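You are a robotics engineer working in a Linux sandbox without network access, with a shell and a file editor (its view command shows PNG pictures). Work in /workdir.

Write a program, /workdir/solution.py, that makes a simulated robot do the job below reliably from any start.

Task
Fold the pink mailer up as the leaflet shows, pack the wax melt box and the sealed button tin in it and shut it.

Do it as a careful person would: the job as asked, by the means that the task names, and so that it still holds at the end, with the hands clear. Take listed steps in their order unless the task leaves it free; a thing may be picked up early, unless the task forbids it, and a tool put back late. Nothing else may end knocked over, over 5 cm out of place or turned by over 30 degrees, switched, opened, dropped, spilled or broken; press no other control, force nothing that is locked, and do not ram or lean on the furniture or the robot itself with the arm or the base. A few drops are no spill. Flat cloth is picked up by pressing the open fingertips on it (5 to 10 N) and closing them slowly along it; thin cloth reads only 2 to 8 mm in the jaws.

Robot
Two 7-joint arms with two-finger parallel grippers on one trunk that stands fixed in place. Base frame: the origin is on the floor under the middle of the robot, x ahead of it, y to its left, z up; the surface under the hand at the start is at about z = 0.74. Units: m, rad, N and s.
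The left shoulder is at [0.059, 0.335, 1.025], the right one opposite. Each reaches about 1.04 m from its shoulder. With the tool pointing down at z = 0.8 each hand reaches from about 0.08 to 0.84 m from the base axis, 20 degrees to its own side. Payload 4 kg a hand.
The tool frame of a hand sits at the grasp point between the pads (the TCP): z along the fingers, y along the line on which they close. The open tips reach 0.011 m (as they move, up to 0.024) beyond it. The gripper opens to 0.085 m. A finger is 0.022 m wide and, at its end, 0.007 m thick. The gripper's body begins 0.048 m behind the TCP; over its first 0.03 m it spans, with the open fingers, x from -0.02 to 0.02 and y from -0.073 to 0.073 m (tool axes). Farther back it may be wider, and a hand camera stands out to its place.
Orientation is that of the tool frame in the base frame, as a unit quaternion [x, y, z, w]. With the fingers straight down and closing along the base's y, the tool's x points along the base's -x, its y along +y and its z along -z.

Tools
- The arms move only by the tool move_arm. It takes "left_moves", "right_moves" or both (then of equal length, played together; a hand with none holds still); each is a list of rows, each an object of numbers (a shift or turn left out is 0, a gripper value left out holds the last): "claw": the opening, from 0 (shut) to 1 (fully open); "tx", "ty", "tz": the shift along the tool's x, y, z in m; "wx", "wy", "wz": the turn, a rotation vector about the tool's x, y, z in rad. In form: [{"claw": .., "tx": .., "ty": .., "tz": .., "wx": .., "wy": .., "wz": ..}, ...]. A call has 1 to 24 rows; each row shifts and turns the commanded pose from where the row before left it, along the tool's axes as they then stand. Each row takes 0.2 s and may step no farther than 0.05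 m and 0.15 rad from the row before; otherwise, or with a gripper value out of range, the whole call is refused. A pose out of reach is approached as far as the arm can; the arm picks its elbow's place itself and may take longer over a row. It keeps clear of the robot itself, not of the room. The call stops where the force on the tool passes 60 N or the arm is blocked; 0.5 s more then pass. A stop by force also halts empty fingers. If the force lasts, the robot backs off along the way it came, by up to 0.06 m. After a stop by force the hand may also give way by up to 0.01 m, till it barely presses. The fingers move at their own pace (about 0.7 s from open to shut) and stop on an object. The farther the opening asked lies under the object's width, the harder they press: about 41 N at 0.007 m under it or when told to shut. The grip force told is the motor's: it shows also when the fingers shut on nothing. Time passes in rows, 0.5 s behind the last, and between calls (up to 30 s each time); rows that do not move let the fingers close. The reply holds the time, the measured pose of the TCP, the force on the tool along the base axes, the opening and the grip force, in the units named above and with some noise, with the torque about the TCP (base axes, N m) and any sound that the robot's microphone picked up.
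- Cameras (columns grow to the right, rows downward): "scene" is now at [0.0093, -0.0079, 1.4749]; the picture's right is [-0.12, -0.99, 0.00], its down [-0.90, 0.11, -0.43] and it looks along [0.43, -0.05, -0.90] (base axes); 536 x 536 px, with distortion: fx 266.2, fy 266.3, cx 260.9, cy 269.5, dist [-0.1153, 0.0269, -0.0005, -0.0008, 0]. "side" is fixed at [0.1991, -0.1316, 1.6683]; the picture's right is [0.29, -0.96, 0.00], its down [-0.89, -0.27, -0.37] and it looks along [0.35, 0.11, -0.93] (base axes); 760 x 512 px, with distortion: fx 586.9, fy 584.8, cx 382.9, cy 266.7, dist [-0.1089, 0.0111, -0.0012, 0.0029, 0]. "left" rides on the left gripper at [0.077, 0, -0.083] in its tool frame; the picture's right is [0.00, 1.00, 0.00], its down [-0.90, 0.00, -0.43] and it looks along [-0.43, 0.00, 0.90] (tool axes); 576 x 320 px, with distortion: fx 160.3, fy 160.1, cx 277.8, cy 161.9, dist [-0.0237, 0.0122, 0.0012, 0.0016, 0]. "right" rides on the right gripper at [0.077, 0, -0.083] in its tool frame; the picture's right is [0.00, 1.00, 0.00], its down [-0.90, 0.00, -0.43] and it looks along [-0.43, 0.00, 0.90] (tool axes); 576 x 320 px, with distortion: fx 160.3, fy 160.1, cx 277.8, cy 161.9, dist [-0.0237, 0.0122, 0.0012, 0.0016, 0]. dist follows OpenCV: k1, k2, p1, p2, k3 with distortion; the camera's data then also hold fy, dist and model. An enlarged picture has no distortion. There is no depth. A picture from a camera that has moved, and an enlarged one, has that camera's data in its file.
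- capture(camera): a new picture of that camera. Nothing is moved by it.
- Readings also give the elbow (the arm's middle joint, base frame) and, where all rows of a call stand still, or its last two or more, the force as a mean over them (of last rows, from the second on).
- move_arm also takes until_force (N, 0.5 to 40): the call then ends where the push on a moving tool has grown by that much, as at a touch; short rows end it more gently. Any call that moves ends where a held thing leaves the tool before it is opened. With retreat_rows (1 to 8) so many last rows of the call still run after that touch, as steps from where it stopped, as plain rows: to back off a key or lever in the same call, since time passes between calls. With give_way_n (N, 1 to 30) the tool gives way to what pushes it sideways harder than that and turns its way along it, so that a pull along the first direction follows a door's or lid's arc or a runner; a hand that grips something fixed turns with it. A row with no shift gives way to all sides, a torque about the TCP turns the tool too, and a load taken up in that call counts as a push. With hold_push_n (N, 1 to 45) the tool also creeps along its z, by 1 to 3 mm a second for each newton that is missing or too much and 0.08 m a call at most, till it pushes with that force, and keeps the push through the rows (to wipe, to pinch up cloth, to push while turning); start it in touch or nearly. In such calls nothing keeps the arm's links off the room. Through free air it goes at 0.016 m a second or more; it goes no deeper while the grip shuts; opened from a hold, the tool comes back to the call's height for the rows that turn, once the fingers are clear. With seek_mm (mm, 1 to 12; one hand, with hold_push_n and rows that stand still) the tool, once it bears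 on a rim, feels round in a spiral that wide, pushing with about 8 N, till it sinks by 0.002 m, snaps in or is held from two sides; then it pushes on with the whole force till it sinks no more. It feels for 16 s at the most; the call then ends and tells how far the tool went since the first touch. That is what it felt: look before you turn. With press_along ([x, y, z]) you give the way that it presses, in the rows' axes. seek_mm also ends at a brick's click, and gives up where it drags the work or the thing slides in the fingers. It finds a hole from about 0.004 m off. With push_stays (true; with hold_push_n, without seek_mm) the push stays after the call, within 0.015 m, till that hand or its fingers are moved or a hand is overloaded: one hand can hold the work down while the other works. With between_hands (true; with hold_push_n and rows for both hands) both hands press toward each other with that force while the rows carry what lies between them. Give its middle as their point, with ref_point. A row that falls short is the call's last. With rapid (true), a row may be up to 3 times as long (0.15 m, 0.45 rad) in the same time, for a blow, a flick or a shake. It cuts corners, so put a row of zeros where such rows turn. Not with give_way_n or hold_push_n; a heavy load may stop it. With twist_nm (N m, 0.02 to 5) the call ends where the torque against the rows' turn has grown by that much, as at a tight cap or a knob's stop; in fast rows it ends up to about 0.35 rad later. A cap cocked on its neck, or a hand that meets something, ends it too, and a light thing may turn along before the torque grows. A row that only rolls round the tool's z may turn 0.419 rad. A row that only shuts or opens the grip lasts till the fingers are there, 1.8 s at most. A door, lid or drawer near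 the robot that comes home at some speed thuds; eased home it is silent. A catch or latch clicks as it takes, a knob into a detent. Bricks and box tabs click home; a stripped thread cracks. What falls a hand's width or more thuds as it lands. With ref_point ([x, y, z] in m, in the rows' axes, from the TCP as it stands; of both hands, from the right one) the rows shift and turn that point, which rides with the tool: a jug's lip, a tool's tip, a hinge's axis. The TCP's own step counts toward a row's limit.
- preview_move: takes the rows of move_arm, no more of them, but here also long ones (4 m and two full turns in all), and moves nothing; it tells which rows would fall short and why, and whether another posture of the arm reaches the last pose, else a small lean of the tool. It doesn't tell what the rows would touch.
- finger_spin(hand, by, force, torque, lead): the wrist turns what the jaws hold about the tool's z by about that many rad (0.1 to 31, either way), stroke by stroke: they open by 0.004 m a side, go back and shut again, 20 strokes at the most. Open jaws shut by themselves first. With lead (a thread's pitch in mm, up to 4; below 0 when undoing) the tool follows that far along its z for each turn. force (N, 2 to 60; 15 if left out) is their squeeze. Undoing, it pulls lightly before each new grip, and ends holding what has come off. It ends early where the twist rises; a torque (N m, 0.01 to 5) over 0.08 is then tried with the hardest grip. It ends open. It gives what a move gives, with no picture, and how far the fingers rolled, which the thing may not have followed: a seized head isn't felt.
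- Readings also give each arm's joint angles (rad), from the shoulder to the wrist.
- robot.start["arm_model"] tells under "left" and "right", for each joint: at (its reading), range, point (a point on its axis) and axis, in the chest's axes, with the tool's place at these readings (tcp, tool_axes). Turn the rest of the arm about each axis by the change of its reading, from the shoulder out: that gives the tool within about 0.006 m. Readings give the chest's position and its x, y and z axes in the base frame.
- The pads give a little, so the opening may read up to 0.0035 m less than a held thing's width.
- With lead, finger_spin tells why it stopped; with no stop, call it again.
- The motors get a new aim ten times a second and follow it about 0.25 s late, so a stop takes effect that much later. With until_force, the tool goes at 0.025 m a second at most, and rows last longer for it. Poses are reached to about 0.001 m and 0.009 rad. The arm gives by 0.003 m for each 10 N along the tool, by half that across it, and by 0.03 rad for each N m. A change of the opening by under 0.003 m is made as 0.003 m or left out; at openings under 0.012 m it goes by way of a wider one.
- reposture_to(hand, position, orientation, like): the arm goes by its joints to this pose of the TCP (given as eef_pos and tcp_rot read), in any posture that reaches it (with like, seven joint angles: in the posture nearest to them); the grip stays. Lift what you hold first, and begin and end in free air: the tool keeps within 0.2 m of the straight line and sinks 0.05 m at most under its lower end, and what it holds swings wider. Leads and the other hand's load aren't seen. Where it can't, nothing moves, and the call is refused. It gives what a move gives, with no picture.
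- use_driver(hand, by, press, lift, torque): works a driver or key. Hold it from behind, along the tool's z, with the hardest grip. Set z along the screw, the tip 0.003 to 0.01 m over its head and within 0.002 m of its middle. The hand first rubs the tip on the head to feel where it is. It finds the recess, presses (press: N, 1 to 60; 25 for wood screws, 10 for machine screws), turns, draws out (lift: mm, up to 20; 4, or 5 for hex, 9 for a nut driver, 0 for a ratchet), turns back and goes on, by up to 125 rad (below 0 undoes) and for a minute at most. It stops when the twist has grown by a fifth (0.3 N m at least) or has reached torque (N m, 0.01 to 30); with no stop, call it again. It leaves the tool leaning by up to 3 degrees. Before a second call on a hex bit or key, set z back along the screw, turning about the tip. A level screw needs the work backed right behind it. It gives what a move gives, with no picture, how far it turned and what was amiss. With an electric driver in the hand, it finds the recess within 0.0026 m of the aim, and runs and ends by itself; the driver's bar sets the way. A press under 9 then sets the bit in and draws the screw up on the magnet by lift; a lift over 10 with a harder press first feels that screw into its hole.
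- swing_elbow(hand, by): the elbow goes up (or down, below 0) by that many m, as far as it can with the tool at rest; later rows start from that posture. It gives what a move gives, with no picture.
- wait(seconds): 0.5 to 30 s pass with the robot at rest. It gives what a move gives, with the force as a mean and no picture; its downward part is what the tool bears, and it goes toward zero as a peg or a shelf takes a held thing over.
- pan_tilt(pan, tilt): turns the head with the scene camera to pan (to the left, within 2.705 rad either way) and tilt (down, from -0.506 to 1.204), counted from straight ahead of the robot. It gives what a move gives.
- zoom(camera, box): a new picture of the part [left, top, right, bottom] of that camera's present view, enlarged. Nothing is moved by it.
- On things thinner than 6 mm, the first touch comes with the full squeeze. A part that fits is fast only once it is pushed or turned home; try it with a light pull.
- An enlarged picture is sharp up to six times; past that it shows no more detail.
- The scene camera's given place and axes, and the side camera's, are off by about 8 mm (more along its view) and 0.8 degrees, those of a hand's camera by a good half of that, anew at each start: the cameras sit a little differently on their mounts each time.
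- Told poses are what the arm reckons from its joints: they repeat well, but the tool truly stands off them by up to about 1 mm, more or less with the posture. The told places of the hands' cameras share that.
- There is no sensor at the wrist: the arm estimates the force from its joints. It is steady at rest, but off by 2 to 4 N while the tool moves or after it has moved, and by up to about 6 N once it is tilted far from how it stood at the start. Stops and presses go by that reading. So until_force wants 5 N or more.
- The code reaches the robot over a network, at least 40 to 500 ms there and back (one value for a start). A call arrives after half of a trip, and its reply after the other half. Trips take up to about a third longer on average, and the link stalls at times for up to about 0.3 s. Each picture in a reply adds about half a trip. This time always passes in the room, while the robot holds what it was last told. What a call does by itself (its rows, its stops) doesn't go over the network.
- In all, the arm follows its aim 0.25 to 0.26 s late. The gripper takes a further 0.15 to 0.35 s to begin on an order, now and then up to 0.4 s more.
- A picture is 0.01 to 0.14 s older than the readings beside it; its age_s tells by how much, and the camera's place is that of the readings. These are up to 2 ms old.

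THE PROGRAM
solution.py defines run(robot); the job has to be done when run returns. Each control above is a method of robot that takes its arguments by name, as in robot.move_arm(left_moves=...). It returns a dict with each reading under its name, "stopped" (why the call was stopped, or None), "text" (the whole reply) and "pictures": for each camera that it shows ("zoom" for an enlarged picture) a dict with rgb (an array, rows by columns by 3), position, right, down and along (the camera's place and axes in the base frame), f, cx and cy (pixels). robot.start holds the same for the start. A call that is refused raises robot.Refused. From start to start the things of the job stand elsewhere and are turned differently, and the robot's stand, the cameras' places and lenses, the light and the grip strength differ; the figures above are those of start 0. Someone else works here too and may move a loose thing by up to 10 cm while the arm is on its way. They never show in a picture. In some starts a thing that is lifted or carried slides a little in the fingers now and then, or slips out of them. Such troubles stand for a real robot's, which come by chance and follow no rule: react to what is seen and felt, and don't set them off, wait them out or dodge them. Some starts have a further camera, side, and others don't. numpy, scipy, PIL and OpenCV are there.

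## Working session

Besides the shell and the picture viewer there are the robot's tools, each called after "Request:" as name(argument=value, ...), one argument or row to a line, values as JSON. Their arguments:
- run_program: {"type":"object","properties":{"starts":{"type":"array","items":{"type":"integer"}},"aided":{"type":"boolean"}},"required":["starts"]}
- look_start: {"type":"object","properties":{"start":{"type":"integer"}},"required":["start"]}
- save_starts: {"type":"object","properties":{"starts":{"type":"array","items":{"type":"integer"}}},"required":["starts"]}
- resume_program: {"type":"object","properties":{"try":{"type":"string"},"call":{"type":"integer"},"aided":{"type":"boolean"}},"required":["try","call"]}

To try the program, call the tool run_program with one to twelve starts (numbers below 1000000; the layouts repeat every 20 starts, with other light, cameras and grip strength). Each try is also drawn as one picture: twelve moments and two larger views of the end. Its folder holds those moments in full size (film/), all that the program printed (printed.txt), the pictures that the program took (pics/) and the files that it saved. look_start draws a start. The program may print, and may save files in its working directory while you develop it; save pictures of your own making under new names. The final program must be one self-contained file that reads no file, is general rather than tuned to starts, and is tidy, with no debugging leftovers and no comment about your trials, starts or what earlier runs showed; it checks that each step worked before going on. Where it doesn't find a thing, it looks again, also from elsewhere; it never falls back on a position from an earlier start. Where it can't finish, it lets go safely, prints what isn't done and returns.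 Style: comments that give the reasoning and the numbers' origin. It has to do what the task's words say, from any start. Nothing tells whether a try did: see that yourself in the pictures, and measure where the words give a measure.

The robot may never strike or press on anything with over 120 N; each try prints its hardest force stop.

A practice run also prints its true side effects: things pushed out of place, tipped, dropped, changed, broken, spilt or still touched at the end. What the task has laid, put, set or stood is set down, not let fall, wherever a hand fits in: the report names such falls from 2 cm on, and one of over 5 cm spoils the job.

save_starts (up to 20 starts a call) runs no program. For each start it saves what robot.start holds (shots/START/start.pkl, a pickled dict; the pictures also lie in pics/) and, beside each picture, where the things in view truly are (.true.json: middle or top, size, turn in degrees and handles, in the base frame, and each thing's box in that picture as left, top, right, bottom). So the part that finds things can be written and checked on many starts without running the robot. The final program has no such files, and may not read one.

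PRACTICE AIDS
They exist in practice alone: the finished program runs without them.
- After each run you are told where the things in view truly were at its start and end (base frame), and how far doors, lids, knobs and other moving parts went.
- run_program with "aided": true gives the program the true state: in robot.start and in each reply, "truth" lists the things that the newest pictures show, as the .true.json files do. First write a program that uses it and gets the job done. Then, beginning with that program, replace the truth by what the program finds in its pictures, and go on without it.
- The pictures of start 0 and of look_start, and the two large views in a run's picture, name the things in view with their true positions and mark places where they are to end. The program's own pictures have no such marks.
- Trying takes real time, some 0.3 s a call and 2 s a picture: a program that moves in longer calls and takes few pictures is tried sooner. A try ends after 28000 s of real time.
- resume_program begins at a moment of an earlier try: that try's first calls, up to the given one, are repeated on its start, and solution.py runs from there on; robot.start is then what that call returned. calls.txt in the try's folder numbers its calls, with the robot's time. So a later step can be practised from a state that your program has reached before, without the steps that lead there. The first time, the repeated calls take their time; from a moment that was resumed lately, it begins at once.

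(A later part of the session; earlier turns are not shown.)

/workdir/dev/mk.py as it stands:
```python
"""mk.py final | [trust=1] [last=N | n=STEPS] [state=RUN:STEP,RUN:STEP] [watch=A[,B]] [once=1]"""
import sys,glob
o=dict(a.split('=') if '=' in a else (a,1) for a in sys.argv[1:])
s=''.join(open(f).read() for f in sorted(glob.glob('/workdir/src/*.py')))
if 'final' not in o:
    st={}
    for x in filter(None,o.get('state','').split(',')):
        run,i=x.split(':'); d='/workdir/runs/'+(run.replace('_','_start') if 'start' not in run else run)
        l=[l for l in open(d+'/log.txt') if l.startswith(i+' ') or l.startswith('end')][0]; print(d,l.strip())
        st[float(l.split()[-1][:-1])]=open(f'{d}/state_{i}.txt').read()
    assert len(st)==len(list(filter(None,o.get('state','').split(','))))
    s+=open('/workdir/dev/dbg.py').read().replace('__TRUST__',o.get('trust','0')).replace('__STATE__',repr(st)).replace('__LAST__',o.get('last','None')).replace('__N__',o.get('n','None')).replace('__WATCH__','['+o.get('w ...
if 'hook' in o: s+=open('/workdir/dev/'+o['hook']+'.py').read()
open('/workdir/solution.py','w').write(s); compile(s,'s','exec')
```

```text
start 50309: the program ran to its end; ended at 813 s after 384 calls; force stops 0; side effects: none; picture: runs/081_start50309/film.png
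truly, at the start (base frame, m): pink mailer middle [0.468, -0.027, 0.741], turned 39.0 degrees; wax melt box middle [0.608, 0.234, 0.748], turned 159.0 degrees; pink mailer inside top [0.465, -0.024, 0.743], turned 39.0 degrees; sealed button tin middle [0.584, -0.243, 0.748], turned -40.0 degrees; pink mailer right lid wing middle [0.443, 0.17, 0.741], turned to 0.0 degrees (shut 90.0, open 0.0); pink mailer left front ear middle [0.433, -0.163, 0.741], turned to -0.0 degrees (shut 90.0, open 0.0); pink mailer front wall middle [0.522, -0.093, 0.741], turned to 0.0 degrees (shut 90.0, open 0.0); pink mailer right back ear middle [0.503, 0.109, 0.741], turned to 0.0 degrees (shut 90.0, open 0.0); pink mailer left outer wall middle [0.37, -0.107, 0.741], turned to -0.0 degrees (shut 90.0, open 0.0); pink mailer left wall top middle [0.343, -0.13, 0.741], turned to 0.0 degrees (shut 90.0, open 0.0); pink mailer lid middle [0.361, 0.103, 0.741], turned to -0.0 degrees (shut 90.0, open 0.0); pink mailer tuck flap middle [0.311, 0.165, 0.741], turned to -0.0 degrees (shut 90.0, open 0.0); pink mailer left inner wall middle [0.315, -0.152, 0.741], turned to 0.0 degrees (shut 90.0, open 0.0); pink mailer right inner wall middle [0.621, 0.098, 0.741], turned to 0.0 degrees (shut 90.0, open 0.0); pink mailer right wall top middle [0.593, 0.075, 0.741], turned to 0.0 degrees (shut 90.0, open 0.0); pink mailer right outer wall middle [0.566, 0.053, 0.741], turned to -0.0 degrees (shut 90.0, open 0.0)
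truly, at the end (base frame, m): pink mailer middle [0.453, 0.003, 0.741], turned -89.0 degrees; wax melt box middle [0.452, 0.044, 0.751], turned 2.0 degrees; pink mailer inside top [0.457, 0.003, 0.743], turned -89.0 degrees; sealed button tin middle [0.452, -0.015, 0.751], turned -32.0 degrees; corrugated card layer middle [0.379, 0.462, 0.754], turned -90.0 degrees; ribbed drying rack middle [0.421, 0.462, 0.746], turned -90.0 degrees; blue daisy blotter middle [0.462, 0.462, 0.754], turned -90.0 degrees; pink viola blotter middle [0.296, 0.462, 0.754], turned -90.0 degrees; corrugated card layer middle [0.545, 0.462, 0.754], turned -90.0 degrees; brass v letter middle [0.54, -0.477, 0.754], turned -90.0 degrees; brass k letter middle [0.54, -0.527, 0.754], turned -90.0 degrees; brass diamond ornament middle [0.606, -0.477, 0.754], turned -90.0 degrees; pink mailer left wall top middle [0.451, 0.093, 0.806], turned to 92.9 degrees (shut 90.0, open 0.0); pink mailer right wall top middle [0.455, -0.087, 0.806], turned to 92.3 degrees (shut 90.0, open 0.0); brass e letter middle [0.606, -0.527, 0.754], turned -90.0 degrees; brass wing nut middle [0.548, 0.598, 0.757], turned -90.0 degrees
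truly, parts that move: pink mailer right lid wing turns from 90 (shut) to 0 (open) degrees: 0 at the start, -5.1 to 172 on the way, 93.1 at the end; pink mailer left front ear turns from 90 (shut) to 0 (open) degrees: -0 at the start, -5.9 to 170.5 on the way, 89.5 at the end; pink mailer front wall turns from 90 (shut) to 0 (open) degrees: 0 at the start, -0.1 to 137.8 on the way, 89.2 at the end; pink mailer right back ear turns from 90 (shut) to 0 (open) degrees: 0 at the start, -73.4 to 170.5 on the way, 89.5 at the end; pink mailer left outer wall turns from 90 (shut) to 0 (open) degrees: -0 at the start, -1.6 to 90.4 on the way, 89.6 at the end; pink mailer left wall top turns from 90 (shut) to 0 (open) degrees: 0 at the start, 0 to 99.4 on the way, 92.9 at the end; pink mailer lid turns from 90 (shut) to 0 (open) degrees: -0 at the start, -59.5 to 91.4 on the way, 91.4 at the end; pink mailer tuck flap turns from 90 (shut) to 0 (open) degrees: -0 at the start, -0.1 to 121.5 on the way, 88.2 at the end
The mailer is folded, packed and shut.

start 50400: the program ran to its end; ended at 696 s after 337 calls; force stops 0; side effects: none; picture: runs/081_start50400/film.png
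truly, at the start (base frame, m): pink mailer middle [0.445, -0.039, 0.741], turned -104.0 degrees; wax melt box middle [0.638, 0.145, 0.748], turned -112.0 degrees; pink mailer inside top [0.449, -0.04, 0.743], turned -104.0 degrees; sealed button tin middle [0.598, -0.323, 0.748], turned -141.0 degrees; pink mailer right inner wall middle [0.399, -0.231, 0.741], turned to 0.0 degrees (shut 90.0, open 0.0); pink mailer right back ear middle [0.5, -0.169, 0.741], turned to 0.0 degrees (shut 90.0, open 0.0); pink mailer right wall top middle [0.407, -0.196, 0.741], turned to 0.0 degrees (shut 90.0, open 0.0); pink mailer right outer wall middle [0.416, -0.162, 0.741], turned to -0.0 degrees (shut 90.0, open 0.0); pink mailer left wall top middle [0.484, 0.118, 0.741], turned to 0.0 degrees (shut 90.0, open 0.0); pink mailer left outer wall middle [0.475, 0.083, 0.741], turned to -0.0 degrees (shut 90.0, open 0.0); pink mailer left inner wall middle [0.492, 0.152, 0.741], turned to 0.0 degrees (shut 90.0, open 0.0); pink mailer left front ear middle [0.391, 0.09, 0.741], turned to -0.0 degrees (shut 90.0, open 0.0); pink mailer right lid wing middle [0.584, -0.182, 0.741], turned to 0.0 degrees (shut 90.0, open 0.0); pink mailer left back ear middle [0.553, 0.051, 0.741], turned to 0.0 degrees (shut 90.0, open 0.0); pink mailer right front ear middle [0.338, -0.129, 0.741], turned to -0.0 degrees (shut 90.0, open 0.0); pink mailer front wall middle [0.363, -0.019, 0.741], turned to 0.0 degrees (shut 90.0, open 0.0)
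truly, at the end (base frame, m): pink mailer middle [0.453, 0.001, 0.741], turned -90.0 degrees; wax melt box middle [0.451, 0.043, 0.751], turned -179.0 degrees; pink mailer inside top [0.457, 0.001, 0.743], turned -90.0 degrees; sealed button tin middle [0.451, -0.02, 0.751], turned -112.0 degrees; pink viola blotter middle [0.346, 0.362, 0.754], turned -90.0 degrees; corrugated card layer middle [0.429, 0.362, 0.754], turned -90.0 degrees; ribbed drying rack middle [0.471, 0.362, 0.746], turned -90.0 degrees; blue daisy blotter middle [0.512, 0.362, 0.754], turned -90.0 degrees; corrugated card layer middle [0.595, 0.362, 0.754], turned -90.0 degrees; flower press base middle [0.492, 0.57, 0.772], turned -90.0 degrees; brass wing nut middle [0.598, 0.498, 0.757], turned -90.0 degrees; pink mailer left wall top middle [0.453, 0.092, 0.806], turned to 93.0 degrees (shut 90.0, open 0.0); pink mailer right wall top middle [0.453, -0.089, 0.806], turned to 92.9 degrees (shut 90.0, open 0.0); steel washer middle [0.598, 0.545, 0.756], turned -90.0 degrees; pink mailer left front ear middle [0.423, 0.092, 0.773], turned to 89.5 degrees (shut 90.0, open 0.0); pink mailer left outer wall middle [0.453, 0.095, 0.774], turned to 89.6 degrees (shut 90.0, open 0.0)
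truly, parts that move: pink mailer right inner wall turns from 90 (shut) to 0 (open) degrees: 0 at the start, 0 to 99.8 on the way, 86.5 at the end; pink mailer right back ear turns from 90 (shut) to 0 (open) degrees: 0 at the start, -70.3 to 169.7 on the way, 89.5 at the end; pink mailer right wall top turns from 90 (shut) to 0 (open) degrees: 0 at the start, 0 to 99.5 on the way, 92.9 at the end; pink mailer right outer wall turns from 90 (shut) to 0 (open) degrees: -0 at the start, -0 to 90.4 on the way, 89.6 at the end; pink mailer left wall top turns from 90 (shut) to 0 (open) degrees: 0 at the start, 0 to 99.3 on the way, 93 at the end; pink mailer left outer wall turns from 90 (shut) to 0 (open) degrees: -0 at the start, -0.8 to 90.4 on the way, 89.6 at the end; pink mailer left inner wall turns from 90 (shut) to 0 (open) degrees: 0 at the start, 0 to 99.1 on the way, 86.4 at the end; pink mailer left front ear turns from 90 (shut) to 0 (open) degrees: -0 at the start, -4.8 to 165.4 on the way, 89.5 at the end
The mailer is folded, packed and shut.

start 50506: the program ran to its end; ended at 730 s after 355 calls; force stops 0; side effects: none; picture: runs/081_start50506/film.png
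truly, at the start (base frame, m): pink mailer middle [0.438, 0.03, 0.741], turned -75.0 degrees; wax melt box middle [0.508, 0.25, 0.748], turned -140.0 degrees; pink mailer inside top [0.442, 0.031, 0.743], turned -75.0 degrees; sealed button tin middle [0.485, -0.26, 0.748], turned 30.0 degrees; pink mailer right inner wall middle [0.489, -0.16, 0.741], turned to 0.0 degrees (shut 90.0, open 0.0); pink mailer right wall top middle [0.48, -0.126, 0.741], turned to 0.0 degrees (shut 90.0, open 0.0); pink mailer right outer wall middle [0.471, -0.091, 0.741], turned to -0.0 degrees (shut 90.0, open 0.0); pink mailer right back ear middle [0.548, -0.057, 0.741], turned to 0.0 degrees (shut 90.0, open 0.0); pink mailer right front ear middle [0.387, -0.101, 0.741], turned to -0.0 degrees (shut 90.0, open 0.0); pink mailer right lid wing middle [0.628, -0.028, 0.741], turned to 0.0 degrees (shut 90.0, open 0.0); pink mailer left wall top middle [0.395, 0.186, 0.741], turned to 0.0 degrees (shut 90.0, open 0.0); pink mailer left outer wall middle [0.405, 0.152, 0.741], turned to -0.0 degrees (shut 90.0, open 0.0); pink mailer left inner wall middle [0.386, 0.22, 0.741], turned to 0.0 degrees (shut 90.0, open 0.0); pink mailer left back ear middle [0.489, 0.161, 0.741], turned to 0.0 degrees (shut 90.0, open 0.0); pink mailer left front ear middle [0.328, 0.117, 0.741], turned to -0.0 degrees (shut 90.0, open 0.0); pink mailer back wall middle [0.52, 0.052, 0.741], turned to -0.0 degrees (shut 90.0, open 0.0)
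truly, at the end (base frame, m): pink mailer middle [0.455, 0.002, 0.741], turned -90.0 degrees; wax melt box middle [0.453, 0.043, 0.751], turned 0.0 degrees; pink mailer inside top [0.459, 0.002, 0.743], turned -90.0 degrees; sealed button tin middle [0.455, -0.019, 0.751], turned 41.0 degrees; pink viola blotter middle [0.346, 0.412, 0.754], turned -90.0 degrees; corrugated card layer middle [0.429, 0.412, 0.754], turned -90.0 degrees; ribbed drying rack middle [0.471, 0.412, 0.746], turned -90.0 degrees; blue daisy blotter middle [0.512, 0.412, 0.754], turned -90.0 degrees; corrugated card layer middle [0.595, 0.412, 0.754], turned -90.0 degrees; pink mailer left wall top middle [0.455, 0.092, 0.806], turned to 92.5 degrees (shut 90.0, open 0.0); pink mailer right wall top middle [0.456, -0.089, 0.806], turned to 92.8 degrees (shut 90.0, open 0.0); brass v letter middle [0.59, -0.527, 0.754], turned -90.0 degrees; flower press base middle [0.492, 0.62, 0.772], turned -90.0 degrees; brass wing nut middle [0.598, 0.548, 0.757], turned -90.0 degrees; pink mailer left front ear middle [0.425, 0.091, 0.773], turned to 89.5 degrees (shut 90.0, open 0.0); pink mailer left outer wall middle [0.455, 0.095, 0.774], turned to 89.6 degrees (shut 90.0, open 0.0)
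truly, parts that move: pink mailer right inner wall turns from 90 (shut) to 0 (open) degrees: 0 at the start, 0 to 108.9 on the way, 86.5 at the end; pink mailer right wall top turns from 90 (shut) to 0 (open) degrees: 0 at the start, 0 to 99.4 on the way, 92.8 at the end; pink mailer right outer wall turns from 90 (shut) to 0 (open) degrees: -0 at the start, -0 to 90.4 on the way, 89.6 at the end; pink mailer right back ear turns from 90 (shut) to 0 (open) degrees: 0 at the start, -66.8 to 171.7 on the way, 89.5 at the end; pink mailer right front ear turns from 90 (shut) to 0 (open) degrees: -0 at the start, -5.1 to 166.3 on the way, 89.5 at the end; pink mailer right lid wing turns from 90 (shut) to 0 (open) degrees: 0 at the start, -5.1 to 172 on the way, 90.6 at the end; pink mailer left wall top turns from 90 (shut) to 0 (open) degrees: 0 at the start, 0 to 99.4 on the way, 92.5 at the end; pink mailer left outer wall turns from 90 (shut) to 0 (open) degrees: -0 at the start, -0 to 90.4 on the way, 89.6 at the end
The mailer is folded, packed and shut.

start 50611: the program ran to its end; ended at 695 s after 331 calls; force stops 0; side effects: none; picture: runs/081_start50611/film.png
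truly, at the start (base frame, m): pink mailer middle [0.416, 0.026, 0.741], turned -70.0 degrees; wax melt box middle [0.667, 0.277, 0.748], turned 98.0 degrees; pink mailer inside top [0.42, 0.028, 0.743], turned -70.0 degrees; sealed button tin middle [0.635, -0.232, 0.748], turned -180.0 degrees; pink mailer right inner wall middle [0.482, -0.159, 0.741], turned to 0.0 degrees (shut 90.0, open 0.0); pink mailer right wall top middle [0.47, -0.126, 0.741], turned to 0.0 degrees (shut 90.0, open 0.0); pink mailer left lid wing middle [0.539, 0.183, 0.741], turned to 0.0 degrees (shut 90.0, open 0.0); pink mailer left back ear middle [0.457, 0.161, 0.741], turned to 0.0 degrees (shut 90.0, open 0.0); pink mailer right outer wall middle [0.458, -0.092, 0.741], turned to -0.0 degrees (shut 90.0, open 0.0); pink mailer right back ear middle [0.533, -0.052, 0.741], turned to 0.0 degrees (shut 90.0, open 0.0); pink mailer left wall top middle [0.362, 0.179, 0.741], turned to 0.0 degrees (shut 90.0, open 0.0); pink mailer left inner wall middle [0.35, 0.212, 0.741], turned to 0.0 degrees (shut 90.0, open 0.0); pink mailer left outer wall middle [0.374, 0.145, 0.741], turned to -0.0 degrees (shut 90.0, open 0.0); pink mailer right front ear middle [0.375, -0.108, 0.741], turned to -0.0 degrees (shut 90.0, open 0.0); pink mailer lid middle [0.575, 0.083, 0.741], turned to -0.0 degrees (shut 90.0, open 0.0); pink mailer back wall middle [0.496, 0.055, 0.741], turned to -0.0 degrees (shut 90.0, open 0.0)
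truly, at the end (base frame, m): pink mailer middle [0.453, 0.002, 0.741], turned -89.0 degrees; wax melt box middle [0.453, 0.043, 0.751], turned 2.0 degrees; pink mailer inside top [0.457, 0.002, 0.743], turned -89.0 degrees; sealed button tin middle [0.454, -0.016, 0.751], turned -159.0 degrees; pink viola blotter middle [0.346, 0.462, 0.754], turned -90.0 degrees; corrugated card layer middle [0.429, 0.462, 0.754], turned -90.0 degrees; ribbed drying rack middle [0.471, 0.462, 0.746], turned -90.0 degrees; blue daisy blotter middle [0.512, 0.462, 0.754], turned -90.0 degrees; brass v letter middle [0.59, -0.477, 0.754], turned -90.0 degrees; corrugated card layer middle [0.595, 0.462, 0.754], turned -90.0 degrees; pink mailer left wall top middle [0.451, 0.093, 0.806], turned to 92.3 degrees (shut 90.0, open 0.0); brass k letter middle [0.59, -0.527, 0.754], turned -90.0 degrees; pink mailer right wall top middle [0.455, -0.088, 0.806], turned to 93.0 degrees (shut 90.0, open 0.0); pink mailer left front ear middle [0.422, 0.092, 0.773], turned to 89.5 degrees (shut 90.0, open 0.0); pink mailer left outer wall middle [0.451, 0.096, 0.774], turned to 89.6 degrees (shut 90.0, open 0.0); pink mailer right front ear middle [0.425, -0.088, 0.773], turned to 89.5 degrees (shut 90.0, open 0.0)
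truly, parts that move: pink mailer right inner wall turns from 90 (shut) to 0 (open) degrees: 0 at the start, 0 to 109.7 on the way, 86.4 at the end; pink mailer right wall top turns from 90 (shut) to 0 (open) degrees: 0 at the start, 0 to 99.5 on the way, 93 at the end; pink mailer left lid wing turns from 90 (shut) to 0 (open) degrees: 0 at the start, 0 to 172 on the way, 90.7 at the end; pink mailer left back ear turns from 90 (shut) to 0 (open) degrees: 0 at the start, -37.9 to 170.9 on the way, 89.5 at the end; pink mailer right outer wall turns from 90 (shut) to 0 (open) degrees: -0 at the start, -0 to 90.4 on the way, 89.6 at the end; pink mailer right back ear turns from 90 (shut) to 0 (open) degrees: 0 at the start, -69.6 to 169.3 on the way, 89.5 at the end; pink mailer left wall top turns from 90 (shut) to 0 (open) degrees: 0 at the start, 0 to 99.5 on the way, 92.3 at the end; pink mailer left inner wall turns from 90 (shut) to 0 (open) degrees: 0 at the start, 0 to 102.3 on the way, 87.1 at the end
The mailer is folded, packed and shut.

start 50713: the program ran to its end; ended at 706 s after 356 calls; force stops 0; side effects: none; picture: runs/081_start50713/film.png
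truly, at the start (base frame, m): pink mailer middle [0.371, -0.053, 0.741], turned -114.0 degrees; wax melt box middle [0.56, 0.224, 0.748], turned -100.0 degrees; pink mailer inside top [0.375, -0.055, 0.743], turned -114.0 degrees; sealed button tin middle [0.518, -0.306, 0.748], turned 82.0 degrees; pink mailer right lid wing middle [0.482, -0.218, 0.741], turned to 0.0 degrees (shut 90.0, open 0.0); brass v letter middle [0.54, -0.527, 0.754], turned -90.0 degrees; pink mailer tuck flap middle [0.598, -0.154, 0.741], turned to -0.0 degrees (shut 90.0, open 0.0); pink mailer right back ear middle [0.402, -0.19, 0.741], turned to 0.0 degrees (shut 90.0, open 0.0); brass diamond ornament middle [0.606, -0.527, 0.754], turned -90.0 degrees; pink mailer lid middle [0.525, -0.122, 0.741], turned to -0.0 degrees (shut 90.0, open 0.0); pink mailer left wall top middle [0.437, 0.095, 0.741], turned to 0.0 degrees (shut 90.0, open 0.0); pink mailer left inner wall middle [0.451, 0.127, 0.741], turned to 0.0 degrees (shut 90.0, open 0.0); pink mailer left outer wall middle [0.423, 0.062, 0.741], turned to -0.0 degrees (shut 90.0, open 0.0); brass t letter middle [0.672, -0.527, 0.754], turned -90.0 degrees; pink mailer left back ear middle [0.494, 0.016, 0.741], turned to 0.0 degrees (shut 90.0, open 0.0); brass k letter middle [0.54, -0.577, 0.754], turned -90.0 degrees
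truly, at the end (base frame, m): pink mailer middle [0.453, 0.0, 0.741], turned -90.0 degrees; wax melt box middle [0.451, 0.041, 0.751], turned -178.0 degrees; pink mailer inside top [0.457, 0.0, 0.743], turned -90.0 degrees; sealed button tin middle [0.451, -0.02, 0.751], turned 130.0 degrees; corrugated card layer middle [0.379, 0.412, 0.754], turned -90.0 degrees; ribbed drying rack middle [0.421, 0.412, 0.746], turned -90.0 degrees; blue daisy blotter middle [0.462, 0.412, 0.754], turned -90.0 degrees; pink viola blotter middle [0.296, 0.412, 0.754], turned -90.0 degrees; corrugated card layer middle [0.545, 0.412, 0.754], turned -90.0 degrees; brass v letter middle [0.54, -0.527, 0.754], turned -90.0 degrees; brass wing nut middle [0.548, 0.548, 0.757], turned -90.0 degrees; pink mailer left wall top middle [0.452, 0.091, 0.806], turned to 92.8 degrees (shut 90.0, open 0.0); brass k letter middle [0.54, -0.577, 0.754], turned -90.0 degrees; pink mailer right wall top middle [0.453, -0.09, 0.806], turned to 92.6 degrees (shut 90.0, open 0.0); flower press base middle [0.442, 0.62, 0.772], turned -90.0 degrees; brass diamond ornament middle [0.606, -0.527, 0.754], turned -90.0 degrees
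truly, parts that move: pink mailer right lid wing turns from 90 (shut) to 0 (open) degrees: 0 at the start, -4.7 to 172 on the way, 93 at the end; pink mailer tuck flap turns from 90 (shut) to 0 (open) degrees: -0 at the start, -0.3 to 118.9 on the way, 88.2 at the end; pink mailer right back ear turns from 90 (shut) to 0 (open) degrees: 0 at the start, -69.9 to 169.7 on the way, 89.5 at the end; pink mailer lid turns from 90 (shut) to 0 (open) degrees: -0 at the start, -58.5 to 91.4 on the way, 91.4 at the end; pink mailer left wall top turns from 90 (shut) to 0 (open) degrees: 0 at the start, 0 to 99.4 on the way, 92.8 at the end; pink mailer left inner wall turns from 90 (shut) to 0 (open) degrees: 0 at the start, 0 to 99.5 on the way, 86.5 at the end; pink mailer left outer wall turns from 90 (shut) to 0 (open) degrees: -0 at the start, -0 to 90.4 on the way, 89.6 at the end; pink mailer left back ear turns from 90 (shut) to 0 (open) degrees: 0 at the start, -38.3 to 168.7 on the way, 89.5 at the end
The mailer is folded, packed and shut.

start 50815: the program ran to its end; ended at 703 s after 327 calls; force stops 0; side effects: none; picture: runs/081_start50815/film.png
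truly, at the start (base frame, m): pink mailer middle [0.528, 0.031, 0.741], turned -115.0 degrees; wax melt box middle [0.72, 0.203, 0.748], turned -75.0 degrees; pink mailer inside top [0.532, 0.03, 0.743], turned -115.0 degrees; sealed button tin middle [0.621, -0.288, 0.748], turned 56.0 degrees; pink mailer left front ear middle [0.5, 0.169, 0.741], turned to -0.0 degrees (shut 90.0, open 0.0); pink mailer left outer wall middle [0.582, 0.145, 0.741], turned to -0.0 degrees (shut 90.0, open 0.0); pink mailer left wall top middle [0.597, 0.178, 0.741], turned to 0.0 degrees (shut 90.0, open 0.0); pink mailer left inner wall middle [0.612, 0.21, 0.741], turned to 0.0 degrees (shut 90.0, open 0.0); pink mailer front wall middle [0.451, 0.067, 0.741], turned to 0.0 degrees (shut 90.0, open 0.0); pink mailer right inner wall middle [0.444, -0.147, 0.741], turned to 0.0 degrees (shut 90.0, open 0.0); pink mailer right wall top middle [0.459, -0.115, 0.741], turned to 0.0 degrees (shut 90.0, open 0.0); pink mailer left back ear middle [0.652, 0.098, 0.741], turned to 0.0 degrees (shut 90.0, open 0.0); pink mailer right back ear middle [0.556, -0.106, 0.741], turned to 0.0 degrees (shut 90.0, open 0.0); pink mailer right outer wall middle [0.475, -0.083, 0.741], turned to -0.0 degrees (shut 90.0, open 0.0); corrugated card layer middle [0.479, 0.362, 0.754], turned -90.0 degrees; blue daisy blotter middle [0.562, 0.362, 0.754], turned -90.0 degrees
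truly, at the end (base frame, m): pink mailer middle [0.452, 0.001, 0.741], turned -91.0 degrees; wax melt box middle [0.451, 0.044, 0.751], turned -180.0 degrees; sealed button tin middle [0.452, -0.017, 0.751], turned 81.0 degrees; pink viola blotter middle [0.396, 0.362, 0.754], turned -90.0 degrees; corrugated card layer middle [0.479, 0.362, 0.754], turned -90.0 degrees; ribbed drying rack middle [0.521, 0.362, 0.746], turned -90.0 degrees; blue daisy blotter middle [0.562, 0.362, 0.754], turned -90.0 degrees; pink mailer left wall top middle [0.453, 0.091, 0.806], turned to 92.9 degrees (shut 90.0, open 0.0); pink mailer right wall top middle [0.451, -0.089, 0.806], turned to 92.9 degrees (shut 90.0, open 0.0); flower press base middle [0.542, 0.57, 0.772], turned -90.0 degrees; corrugated card layer middle [0.645, 0.362, 0.754], turned -90.0 degrees; pink mailer left front ear middle [0.424, 0.092, 0.773], turned to 89.5 degrees (shut 90.0, open 0.0); pink mailer left outer wall middle [0.453, 0.095, 0.774], turned to 89.6 degrees (shut 90.0, open 0.0); pink mailer right front ear middle [0.422, -0.089, 0.773], turned to 89.5 degrees (shut 90.0, open 0.0); pink mailer right outer wall middle [0.451, -0.092, 0.774], turned to 89.6 degrees (shut 90.0, open 0.0); pink mailer left lid wing middle [0.455, 0.083, 0.78], turned to 91.3 degrees (shut 90.0, open 0.0)
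truly, parts that move: pink mailer left front ear turns from 90 (shut) to 0 (open) degrees: -0 at the start, -6.6 to 171.5 on the way, 89.5 at the end; pink mailer left outer wall turns from 90 (shut) to 0 (open) degrees: -0 at the start, -1.7 to 90.4 on the way, 89.6 at the end; pink mailer left wall top turns from 90 (shut) to 0 (open) degrees: 0 at the start, 0 to 99.4 on the way, 92.9 at the end; pink mailer left inner wall turns from 90 (shut) to 0 (open) degrees: 0 at the start, 0 to 109.6 on the way, 86.5 at the end; pink mailer front wall turns from 90 (shut) to 0 (open) degrees: 0 at the start, 0 to 138.1 on the way, 89.2 at the end; pink mailer right inner wall turns from 90 (shut) to 0 (open) degrees: 0 at the start, 0 to 105.3 on the way, 86.4 at the end; pink mailer right wall top turns from 90 (shut) to 0 (open) degrees: 0 at the start, 0 to 99.3 on the way, 92.9 at the end; pink mailer left back ear turns from 90 (shut) to 0 (open) degrees: 0 at the start, -41.4 to 166.8 on the way, 89.5 at the end
The mailer is folded, packed and shut.

start 50919: the program ran to its end; ended at 745 s after 361 calls; force stops 0; side effects: none; picture: runs/081_start50919/film.png
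truly, at the start (base frame, m): pink mailer middle [0.409, 0.027, 0.741], turned -87.0 degrees; wax melt box middle [0.651, 0.19, 0.748], turned -160.0 degrees; pink mailer inside top [0.413, 0.027, 0.743], turned -87.0 degrees; sealed button tin middle [0.527, -0.171, 0.748], turned -35.0 degrees; pink mailer left inner wall middle [0.398, 0.224, 0.741], turned to 0.0 degrees (shut 90.0, open 0.0); corrugated card layer middle [0.429, 0.412, 0.754], turned -90.0 degrees; pink mailer right inner wall middle [0.42, -0.17, 0.741], turned to 0.0 degrees (shut 90.0, open 0.0); pink mailer left wall top middle [0.4, 0.189, 0.741], turned to 0.0 degrees (shut 90.0, open 0.0); blue daisy blotter middle [0.512, 0.412, 0.754], turned -90.0 degrees; ribbed drying rack middle [0.471, 0.412, 0.746], turned -90.0 degrees; pink mailer right wall top middle [0.418, -0.135, 0.741], turned to 0.0 degrees (shut 90.0, open 0.0); pink mailer left back ear middle [0.486, 0.144, 0.741], turned to 0.0 degrees (shut 90.0, open 0.0); pink mailer left outer wall middle [0.402, 0.153, 0.741], turned to -0.0 degrees (shut 90.0, open 0.0); pink mailer right back ear middle [0.499, -0.081, 0.741], turned to 0.0 degrees (shut 90.0, open 0.0); pink mailer right outer wall middle [0.416, -0.099, 0.741], turned to -0.0 degrees (shut 90.0, open 0.0); pink viola blotter middle [0.346, 0.412, 0.754], turned -90.0 degrees
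truly, at the end (base frame, m): pink mailer middle [0.452, 0.001, 0.741], turned -90.0 degrees; wax melt box middle [0.45, 0.041, 0.751], turned -179.0 degrees; pink mailer inside top [0.456, 0.001, 0.743], turned -90.0 degrees; sealed button tin middle [0.452, -0.019, 0.751], turned -27.0 degrees; pink viola blotter middle [0.346, 0.412, 0.754], turned -90.0 degrees; corrugated card layer middle [0.429, 0.412, 0.754], turned -90.0 degrees; ribbed drying rack middle [0.471, 0.412, 0.746], turned -90.0 degrees; blue daisy blotter middle [0.512, 0.412, 0.754], turned -90.0 degrees; corrugated card layer middle [0.595, 0.412, 0.754], turned -90.0 degrees; pink mailer left wall top middle [0.451, 0.091, 0.806], turned to 92.4 degrees (shut 90.0, open 0.0); pink mailer right wall top middle [0.452, -0.089, 0.806], turned to 93.0 degrees (shut 90.0, open 0.0); brass v letter middle [0.59, -0.527, 0.754], turned -90.0 degrees; flower press base middle [0.492, 0.62, 0.772], turned -90.0 degrees; brass wing nut middle [0.598, 0.548, 0.757], turned -90.0 degrees; pink mailer left front ear middle [0.421, 0.091, 0.773], turned to 89.5 degrees (shut 90.0, open 0.0); pink mailer right front ear middle [0.423, -0.089, 0.773], turned to 89.5 degrees (shut 90.0, open 0.0)
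truly, parts that move: pink mailer left inner wall turns from 90 (shut) to 0 (open) degrees: 0 at the start, 0 to 99.3 on the way, 87 at the end; pink mailer right inner wall turns from 90 (shut) to 0 (open) degrees: 0 at the start, 0 to 105.4 on the way, 86.4 at the end; pink mailer left wall top turns from 90 (shut) to 0 (open) degrees: 0 at the start, 0 to 99.5 on the way, 92.4 at the end; pink mailer right wall top turns from 90 (shut) to 0 (open) degrees: 0 at the start, 0 to 99.4 on the way, 93 at the end; pink mailer left back ear turns from 90 (shut) to 0 (open) degrees: 0 at the start, -35.9 to 170.1 on the way, 89.5 at the end; pink mailer left outer wall turns from 90 (shut) to 0 (open) degrees: -0 at the start, -0 to 90.4 on the way, 89.6 at the end; pink mailer right back ear turns from 90 (shut) to 0 (open) degrees: 0 at the start, -66.4 to 168 on the way, 89.5 at the end; pink mailer right outer wall turns from 90 (shut) to 0 (open) degrees: -0 at the start, -0 to 90.4 on the way, 89.6 at the end
lay the blank out: the button tin has been moved
The mailer is folded, packed and shut.

start 51003: the program ran to its end; ended at 848 s after 344 calls; force stops 0; side effects: none; picture: runs/081_start51003/film.png
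truly, at the start (base frame, m): pink mailer middle [0.534, -0.122, 0.741], turned -59.0 degrees; wax melt box middle [0.531, 0.214, 0.748], turned -172.0 degrees; pink mailer inside top [0.537, -0.12, 0.743], turned -59.0 degrees; sealed button tin middle [0.631, -0.386, 0.748], turned 19.0 degrees; pink mailer left back ear middle [0.547, 0.018, 0.741], turned to 0.0 degrees (shut 90.0, open 0.0); pink mailer left lid wing middle [0.623, 0.055, 0.741], turned to 0.0 degrees (shut 90.0, open 0.0); pink mailer left inner wall middle [0.432, 0.047, 0.741], turned to 0.0 degrees (shut 90.0, open 0.0); pink mailer left wall top middle [0.45, 0.017, 0.741], turned to 0.0 degrees (shut 90.0, open 0.0); pink mailer left outer wall middle [0.469, -0.014, 0.741], turned to -0.0 degrees (shut 90.0, open 0.0); pink mailer right front ear middle [0.52, -0.262, 0.741], turned to -0.0 degrees (shut 90.0, open 0.0); blue daisy blotter middle [0.562, 0.362, 0.754], turned -90.0 degrees; corrugated card layer middle [0.479, 0.362, 0.754], turned -90.0 degrees; ribbed drying rack middle [0.521, 0.362, 0.746], turned -90.0 degrees; pink mailer back wall middle [0.607, -0.078, 0.741], turned to -0.0 degrees (shut 90.0, open 0.0); pink mailer lid middle [0.678, -0.035, 0.741], turned to -0.0 degrees (shut 90.0, open 0.0); pink mailer left front ear middle [0.404, -0.068, 0.741], turned to -0.0 degrees (shut 90.0, open 0.0)
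truly, at the end (base frame, m): pink mailer middle [0.458, 0.003, 0.741], turned -89.0 degrees; pink mailer inside top [0.462, 0.003, 0.743], turned -89.0 degrees; sealed button tin middle [0.458, -0.017, 0.751], turned 55.0 degrees; pink viola blotter middle [0.396, 0.362, 0.754], turned -90.0 degrees; corrugated card layer middle [0.479, 0.362, 0.754], turned -90.0 degrees; ribbed drying rack middle [0.521, 0.362, 0.746], turned -90.0 degrees; blue daisy blotter middle [0.562, 0.362, 0.754], turned -90.0 degrees; pink mailer left wall top middle [0.457, 0.093, 0.806], turned to 93.0 degrees (shut 90.0, open 0.0); flower press base middle [0.542, 0.57, 0.772], turned -90.0 degrees; pink mailer right wall top middle [0.459, -0.087, 0.806], turned to 92.9 degrees (shut 90.0, open 0.0); corrugated card layer middle [0.645, 0.362, 0.754], turned -90.0 degrees; pink mailer left front ear middle [0.427, 0.093, 0.773], turned to 89.5 degrees (shut 90.0, open 0.0); pink mailer left outer wall middle [0.457, 0.097, 0.774], turned to 89.6 degrees (shut 90.0, open 0.0); pink mailer right front ear middle [0.43, -0.087, 0.773], turned to 89.5 degrees (shut 90.0, open 0.0); pink mailer left lid wing middle [0.459, 0.086, 0.78], turned to 89.2 degrees (shut 90.0, open 0.0); pink mailer right outer wall middle [0.459, -0.09, 0.774], turned to 89.6 degrees (shut 90.0, open 0.0)
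truly, parts that move: pink mailer left back ear turns from 90 (shut) to 0 (open) degrees: 0 at the start, -38 to 168.1 on the way, 89.5 at the end; pink mailer left lid wing turns from 90 (shut) to 0 (open) degrees: 0 at the start, 0 to 172 on the way, 89.2 at the end; pink mailer left inner wall turns from 90 (shut) to 0 (open) degrees: 0 at the start, 0 to 101 on the way, 86.4 at the end; pink mailer left wall top turns from 90 (shut) to 0 (open) degrees: 0 at the start, 0 to 99.1 on the way, 93 at the end; pink mailer left outer wall turns from 90 (shut) to 0 (open) degrees: -0 at the start, -0 to 90.4 on the way, 89.6 at the end; pink mailer right front ear turns from 90 (shut) to 0 (open) degrees: -0 at the start, -7.1 to 168.5 on the way, 89.5 at the end; pink mailer back wall turns from 90 (shut) to 0 (open) degrees: -0 at the start, -0.4 to 159.4 on the way, 91.1 at the end; pink mailer lid turns from 90 (shut) to 0 (open) degrees: -0 at the start, -57.9 to 91.4 on the way, 91.4 at the end
The mailer is folded, packed and shut.

start 51118: the program ran to its end; ended at 724 s after 323 calls; force stops 0; side effects: none; picture: runs/081_start51118/film.png
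truly, at the start (base frame, m): pink mailer middle [0.457, 0.015, 0.741], turned -83.0 degrees; wax melt box middle [0.66, 0.242, 0.748], turned -19.0 degrees; pink mailer inside top [0.461, 0.015, 0.743], turned -83.0 degrees; sealed button tin middle [0.617, -0.223, 0.748], turned -36.0 degrees; pink mailer right inner wall middle [0.482, -0.181, 0.741], turned to 0.0 degrees (shut 90.0, open 0.0); pink mailer right wall top middle [0.477, -0.146, 0.741], turned to 0.0 degrees (shut 90.0, open 0.0); pink mailer left back ear middle [0.525, 0.137, 0.741], turned to 0.0 degrees (shut 90.0, open 0.0); pink mailer right outer wall middle [0.473, -0.11, 0.741], turned to -0.0 degrees (shut 90.0, open 0.0); pink mailer left wall top middle [0.436, 0.175, 0.741], turned to 0.0 degrees (shut 90.0, open 0.0); pink mailer left outer wall middle [0.441, 0.139, 0.741], turned to -0.0 degrees (shut 90.0, open 0.0); pink mailer left inner wall middle [0.432, 0.21, 0.741], turned to 0.0 degrees (shut 90.0, open 0.0); pink mailer left lid wing middle [0.61, 0.141, 0.741], turned to 0.0 degrees (shut 90.0, open 0.0); pink mailer right back ear middle [0.554, -0.087, 0.741], turned to 0.0 degrees (shut 90.0, open 0.0); pink mailer right front ear middle [0.388, -0.108, 0.741], turned to -0.0 degrees (shut 90.0, open 0.0); pink mailer back wall middle [0.541, 0.025, 0.741], turned to -0.0 degrees (shut 90.0, open 0.0); pink mailer left front ear middle [0.36, 0.116, 0.741], turned to -0.0 degrees (shut 90.0, open 0.0)
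truly, at the end (base frame, m): pink mailer middle [0.456, 0.002, 0.741], turned -90.0 degrees; wax melt box middle [0.459, 0.041, 0.751], turned -179.0 degrees; pink mailer inside top [0.46, 0.002, 0.743], turned -90.0 degrees; sealed button tin middle [0.457, -0.018, 0.751], turned -17.0 degrees; pink viola blotter middle [0.346, 0.412, 0.754], turned -90.0 degrees; corrugated card layer middle [0.429, 0.412, 0.754], turned -90.0 degrees; ribbed drying rack middle [0.471, 0.412, 0.746], turned -90.0 degrees; blue daisy blotter middle [0.512, 0.412, 0.754], turned -90.0 degrees; corrugated card layer middle [0.595, 0.412, 0.754], turned -90.0 degrees; pink mailer left wall top middle [0.456, 0.092, 0.806], turned to 92.9 degrees (shut 90.0, open 0.0); brass v letter middle [0.59, -0.527, 0.754], turned -90.0 degrees; pink mailer right wall top middle [0.457, -0.088, 0.806], turned to 92.3 degrees (shut 90.0, open 0.0); flower press base middle [0.492, 0.62, 0.772], turned -90.0 degrees; brass wing nut middle [0.598, 0.548, 0.757], turned -90.0 degrees; pink mailer left front ear middle [0.426, 0.092, 0.773], turned to 89.5 degrees (shut 90.0, open 0.0); pink mailer left outer wall middle [0.456, 0.095, 0.774], turned to 89.6 degrees (shut 90.0, open 0.0)
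truly, parts that move: pink mailer right inner wall turns from 90 (shut) to 0 (open) degrees: 0 at the start, 0 to 99.4 on the way, 87 at the end; pink mailer right wall top turns from 90 (shut) to 0 (open) degrees: 0 at the start, 0 to 99.5 on the way, 92.3 at the end; pink mailer left back ear turns from 90 (shut) to 0 (open) degrees: 0 at the start, -37.2 to 170.7 on the way, 89.5 at the end; pink mailer right outer wall turns from 90 (shut) to 0 (open) degrees: -0 at the start, -0 to 90.4 on the way, 89.6 at the end; pink mailer left wall top turns from 90 (shut) to 0 (open) degrees: 0 at the start, 0 to 99.3 on the way, 92.9 at the end; pink mailer left outer wall turns from 90 (shut) to 0 (open) degrees: -0 at the start, -1 to 90.4 on the way, 89.6 at the end; pink mailer left inner wall turns from 90 (shut) to 0 (open) degrees: 0 at the start, 0 to 109.1 on the way, 86.5 at the end; pink mailer left lid wing turns from 90 (shut) to 0 (open) degrees: 0 at the start, 0 to 172 on the way, 93.2 at the end
The mailer is folded, packed and shut.
```

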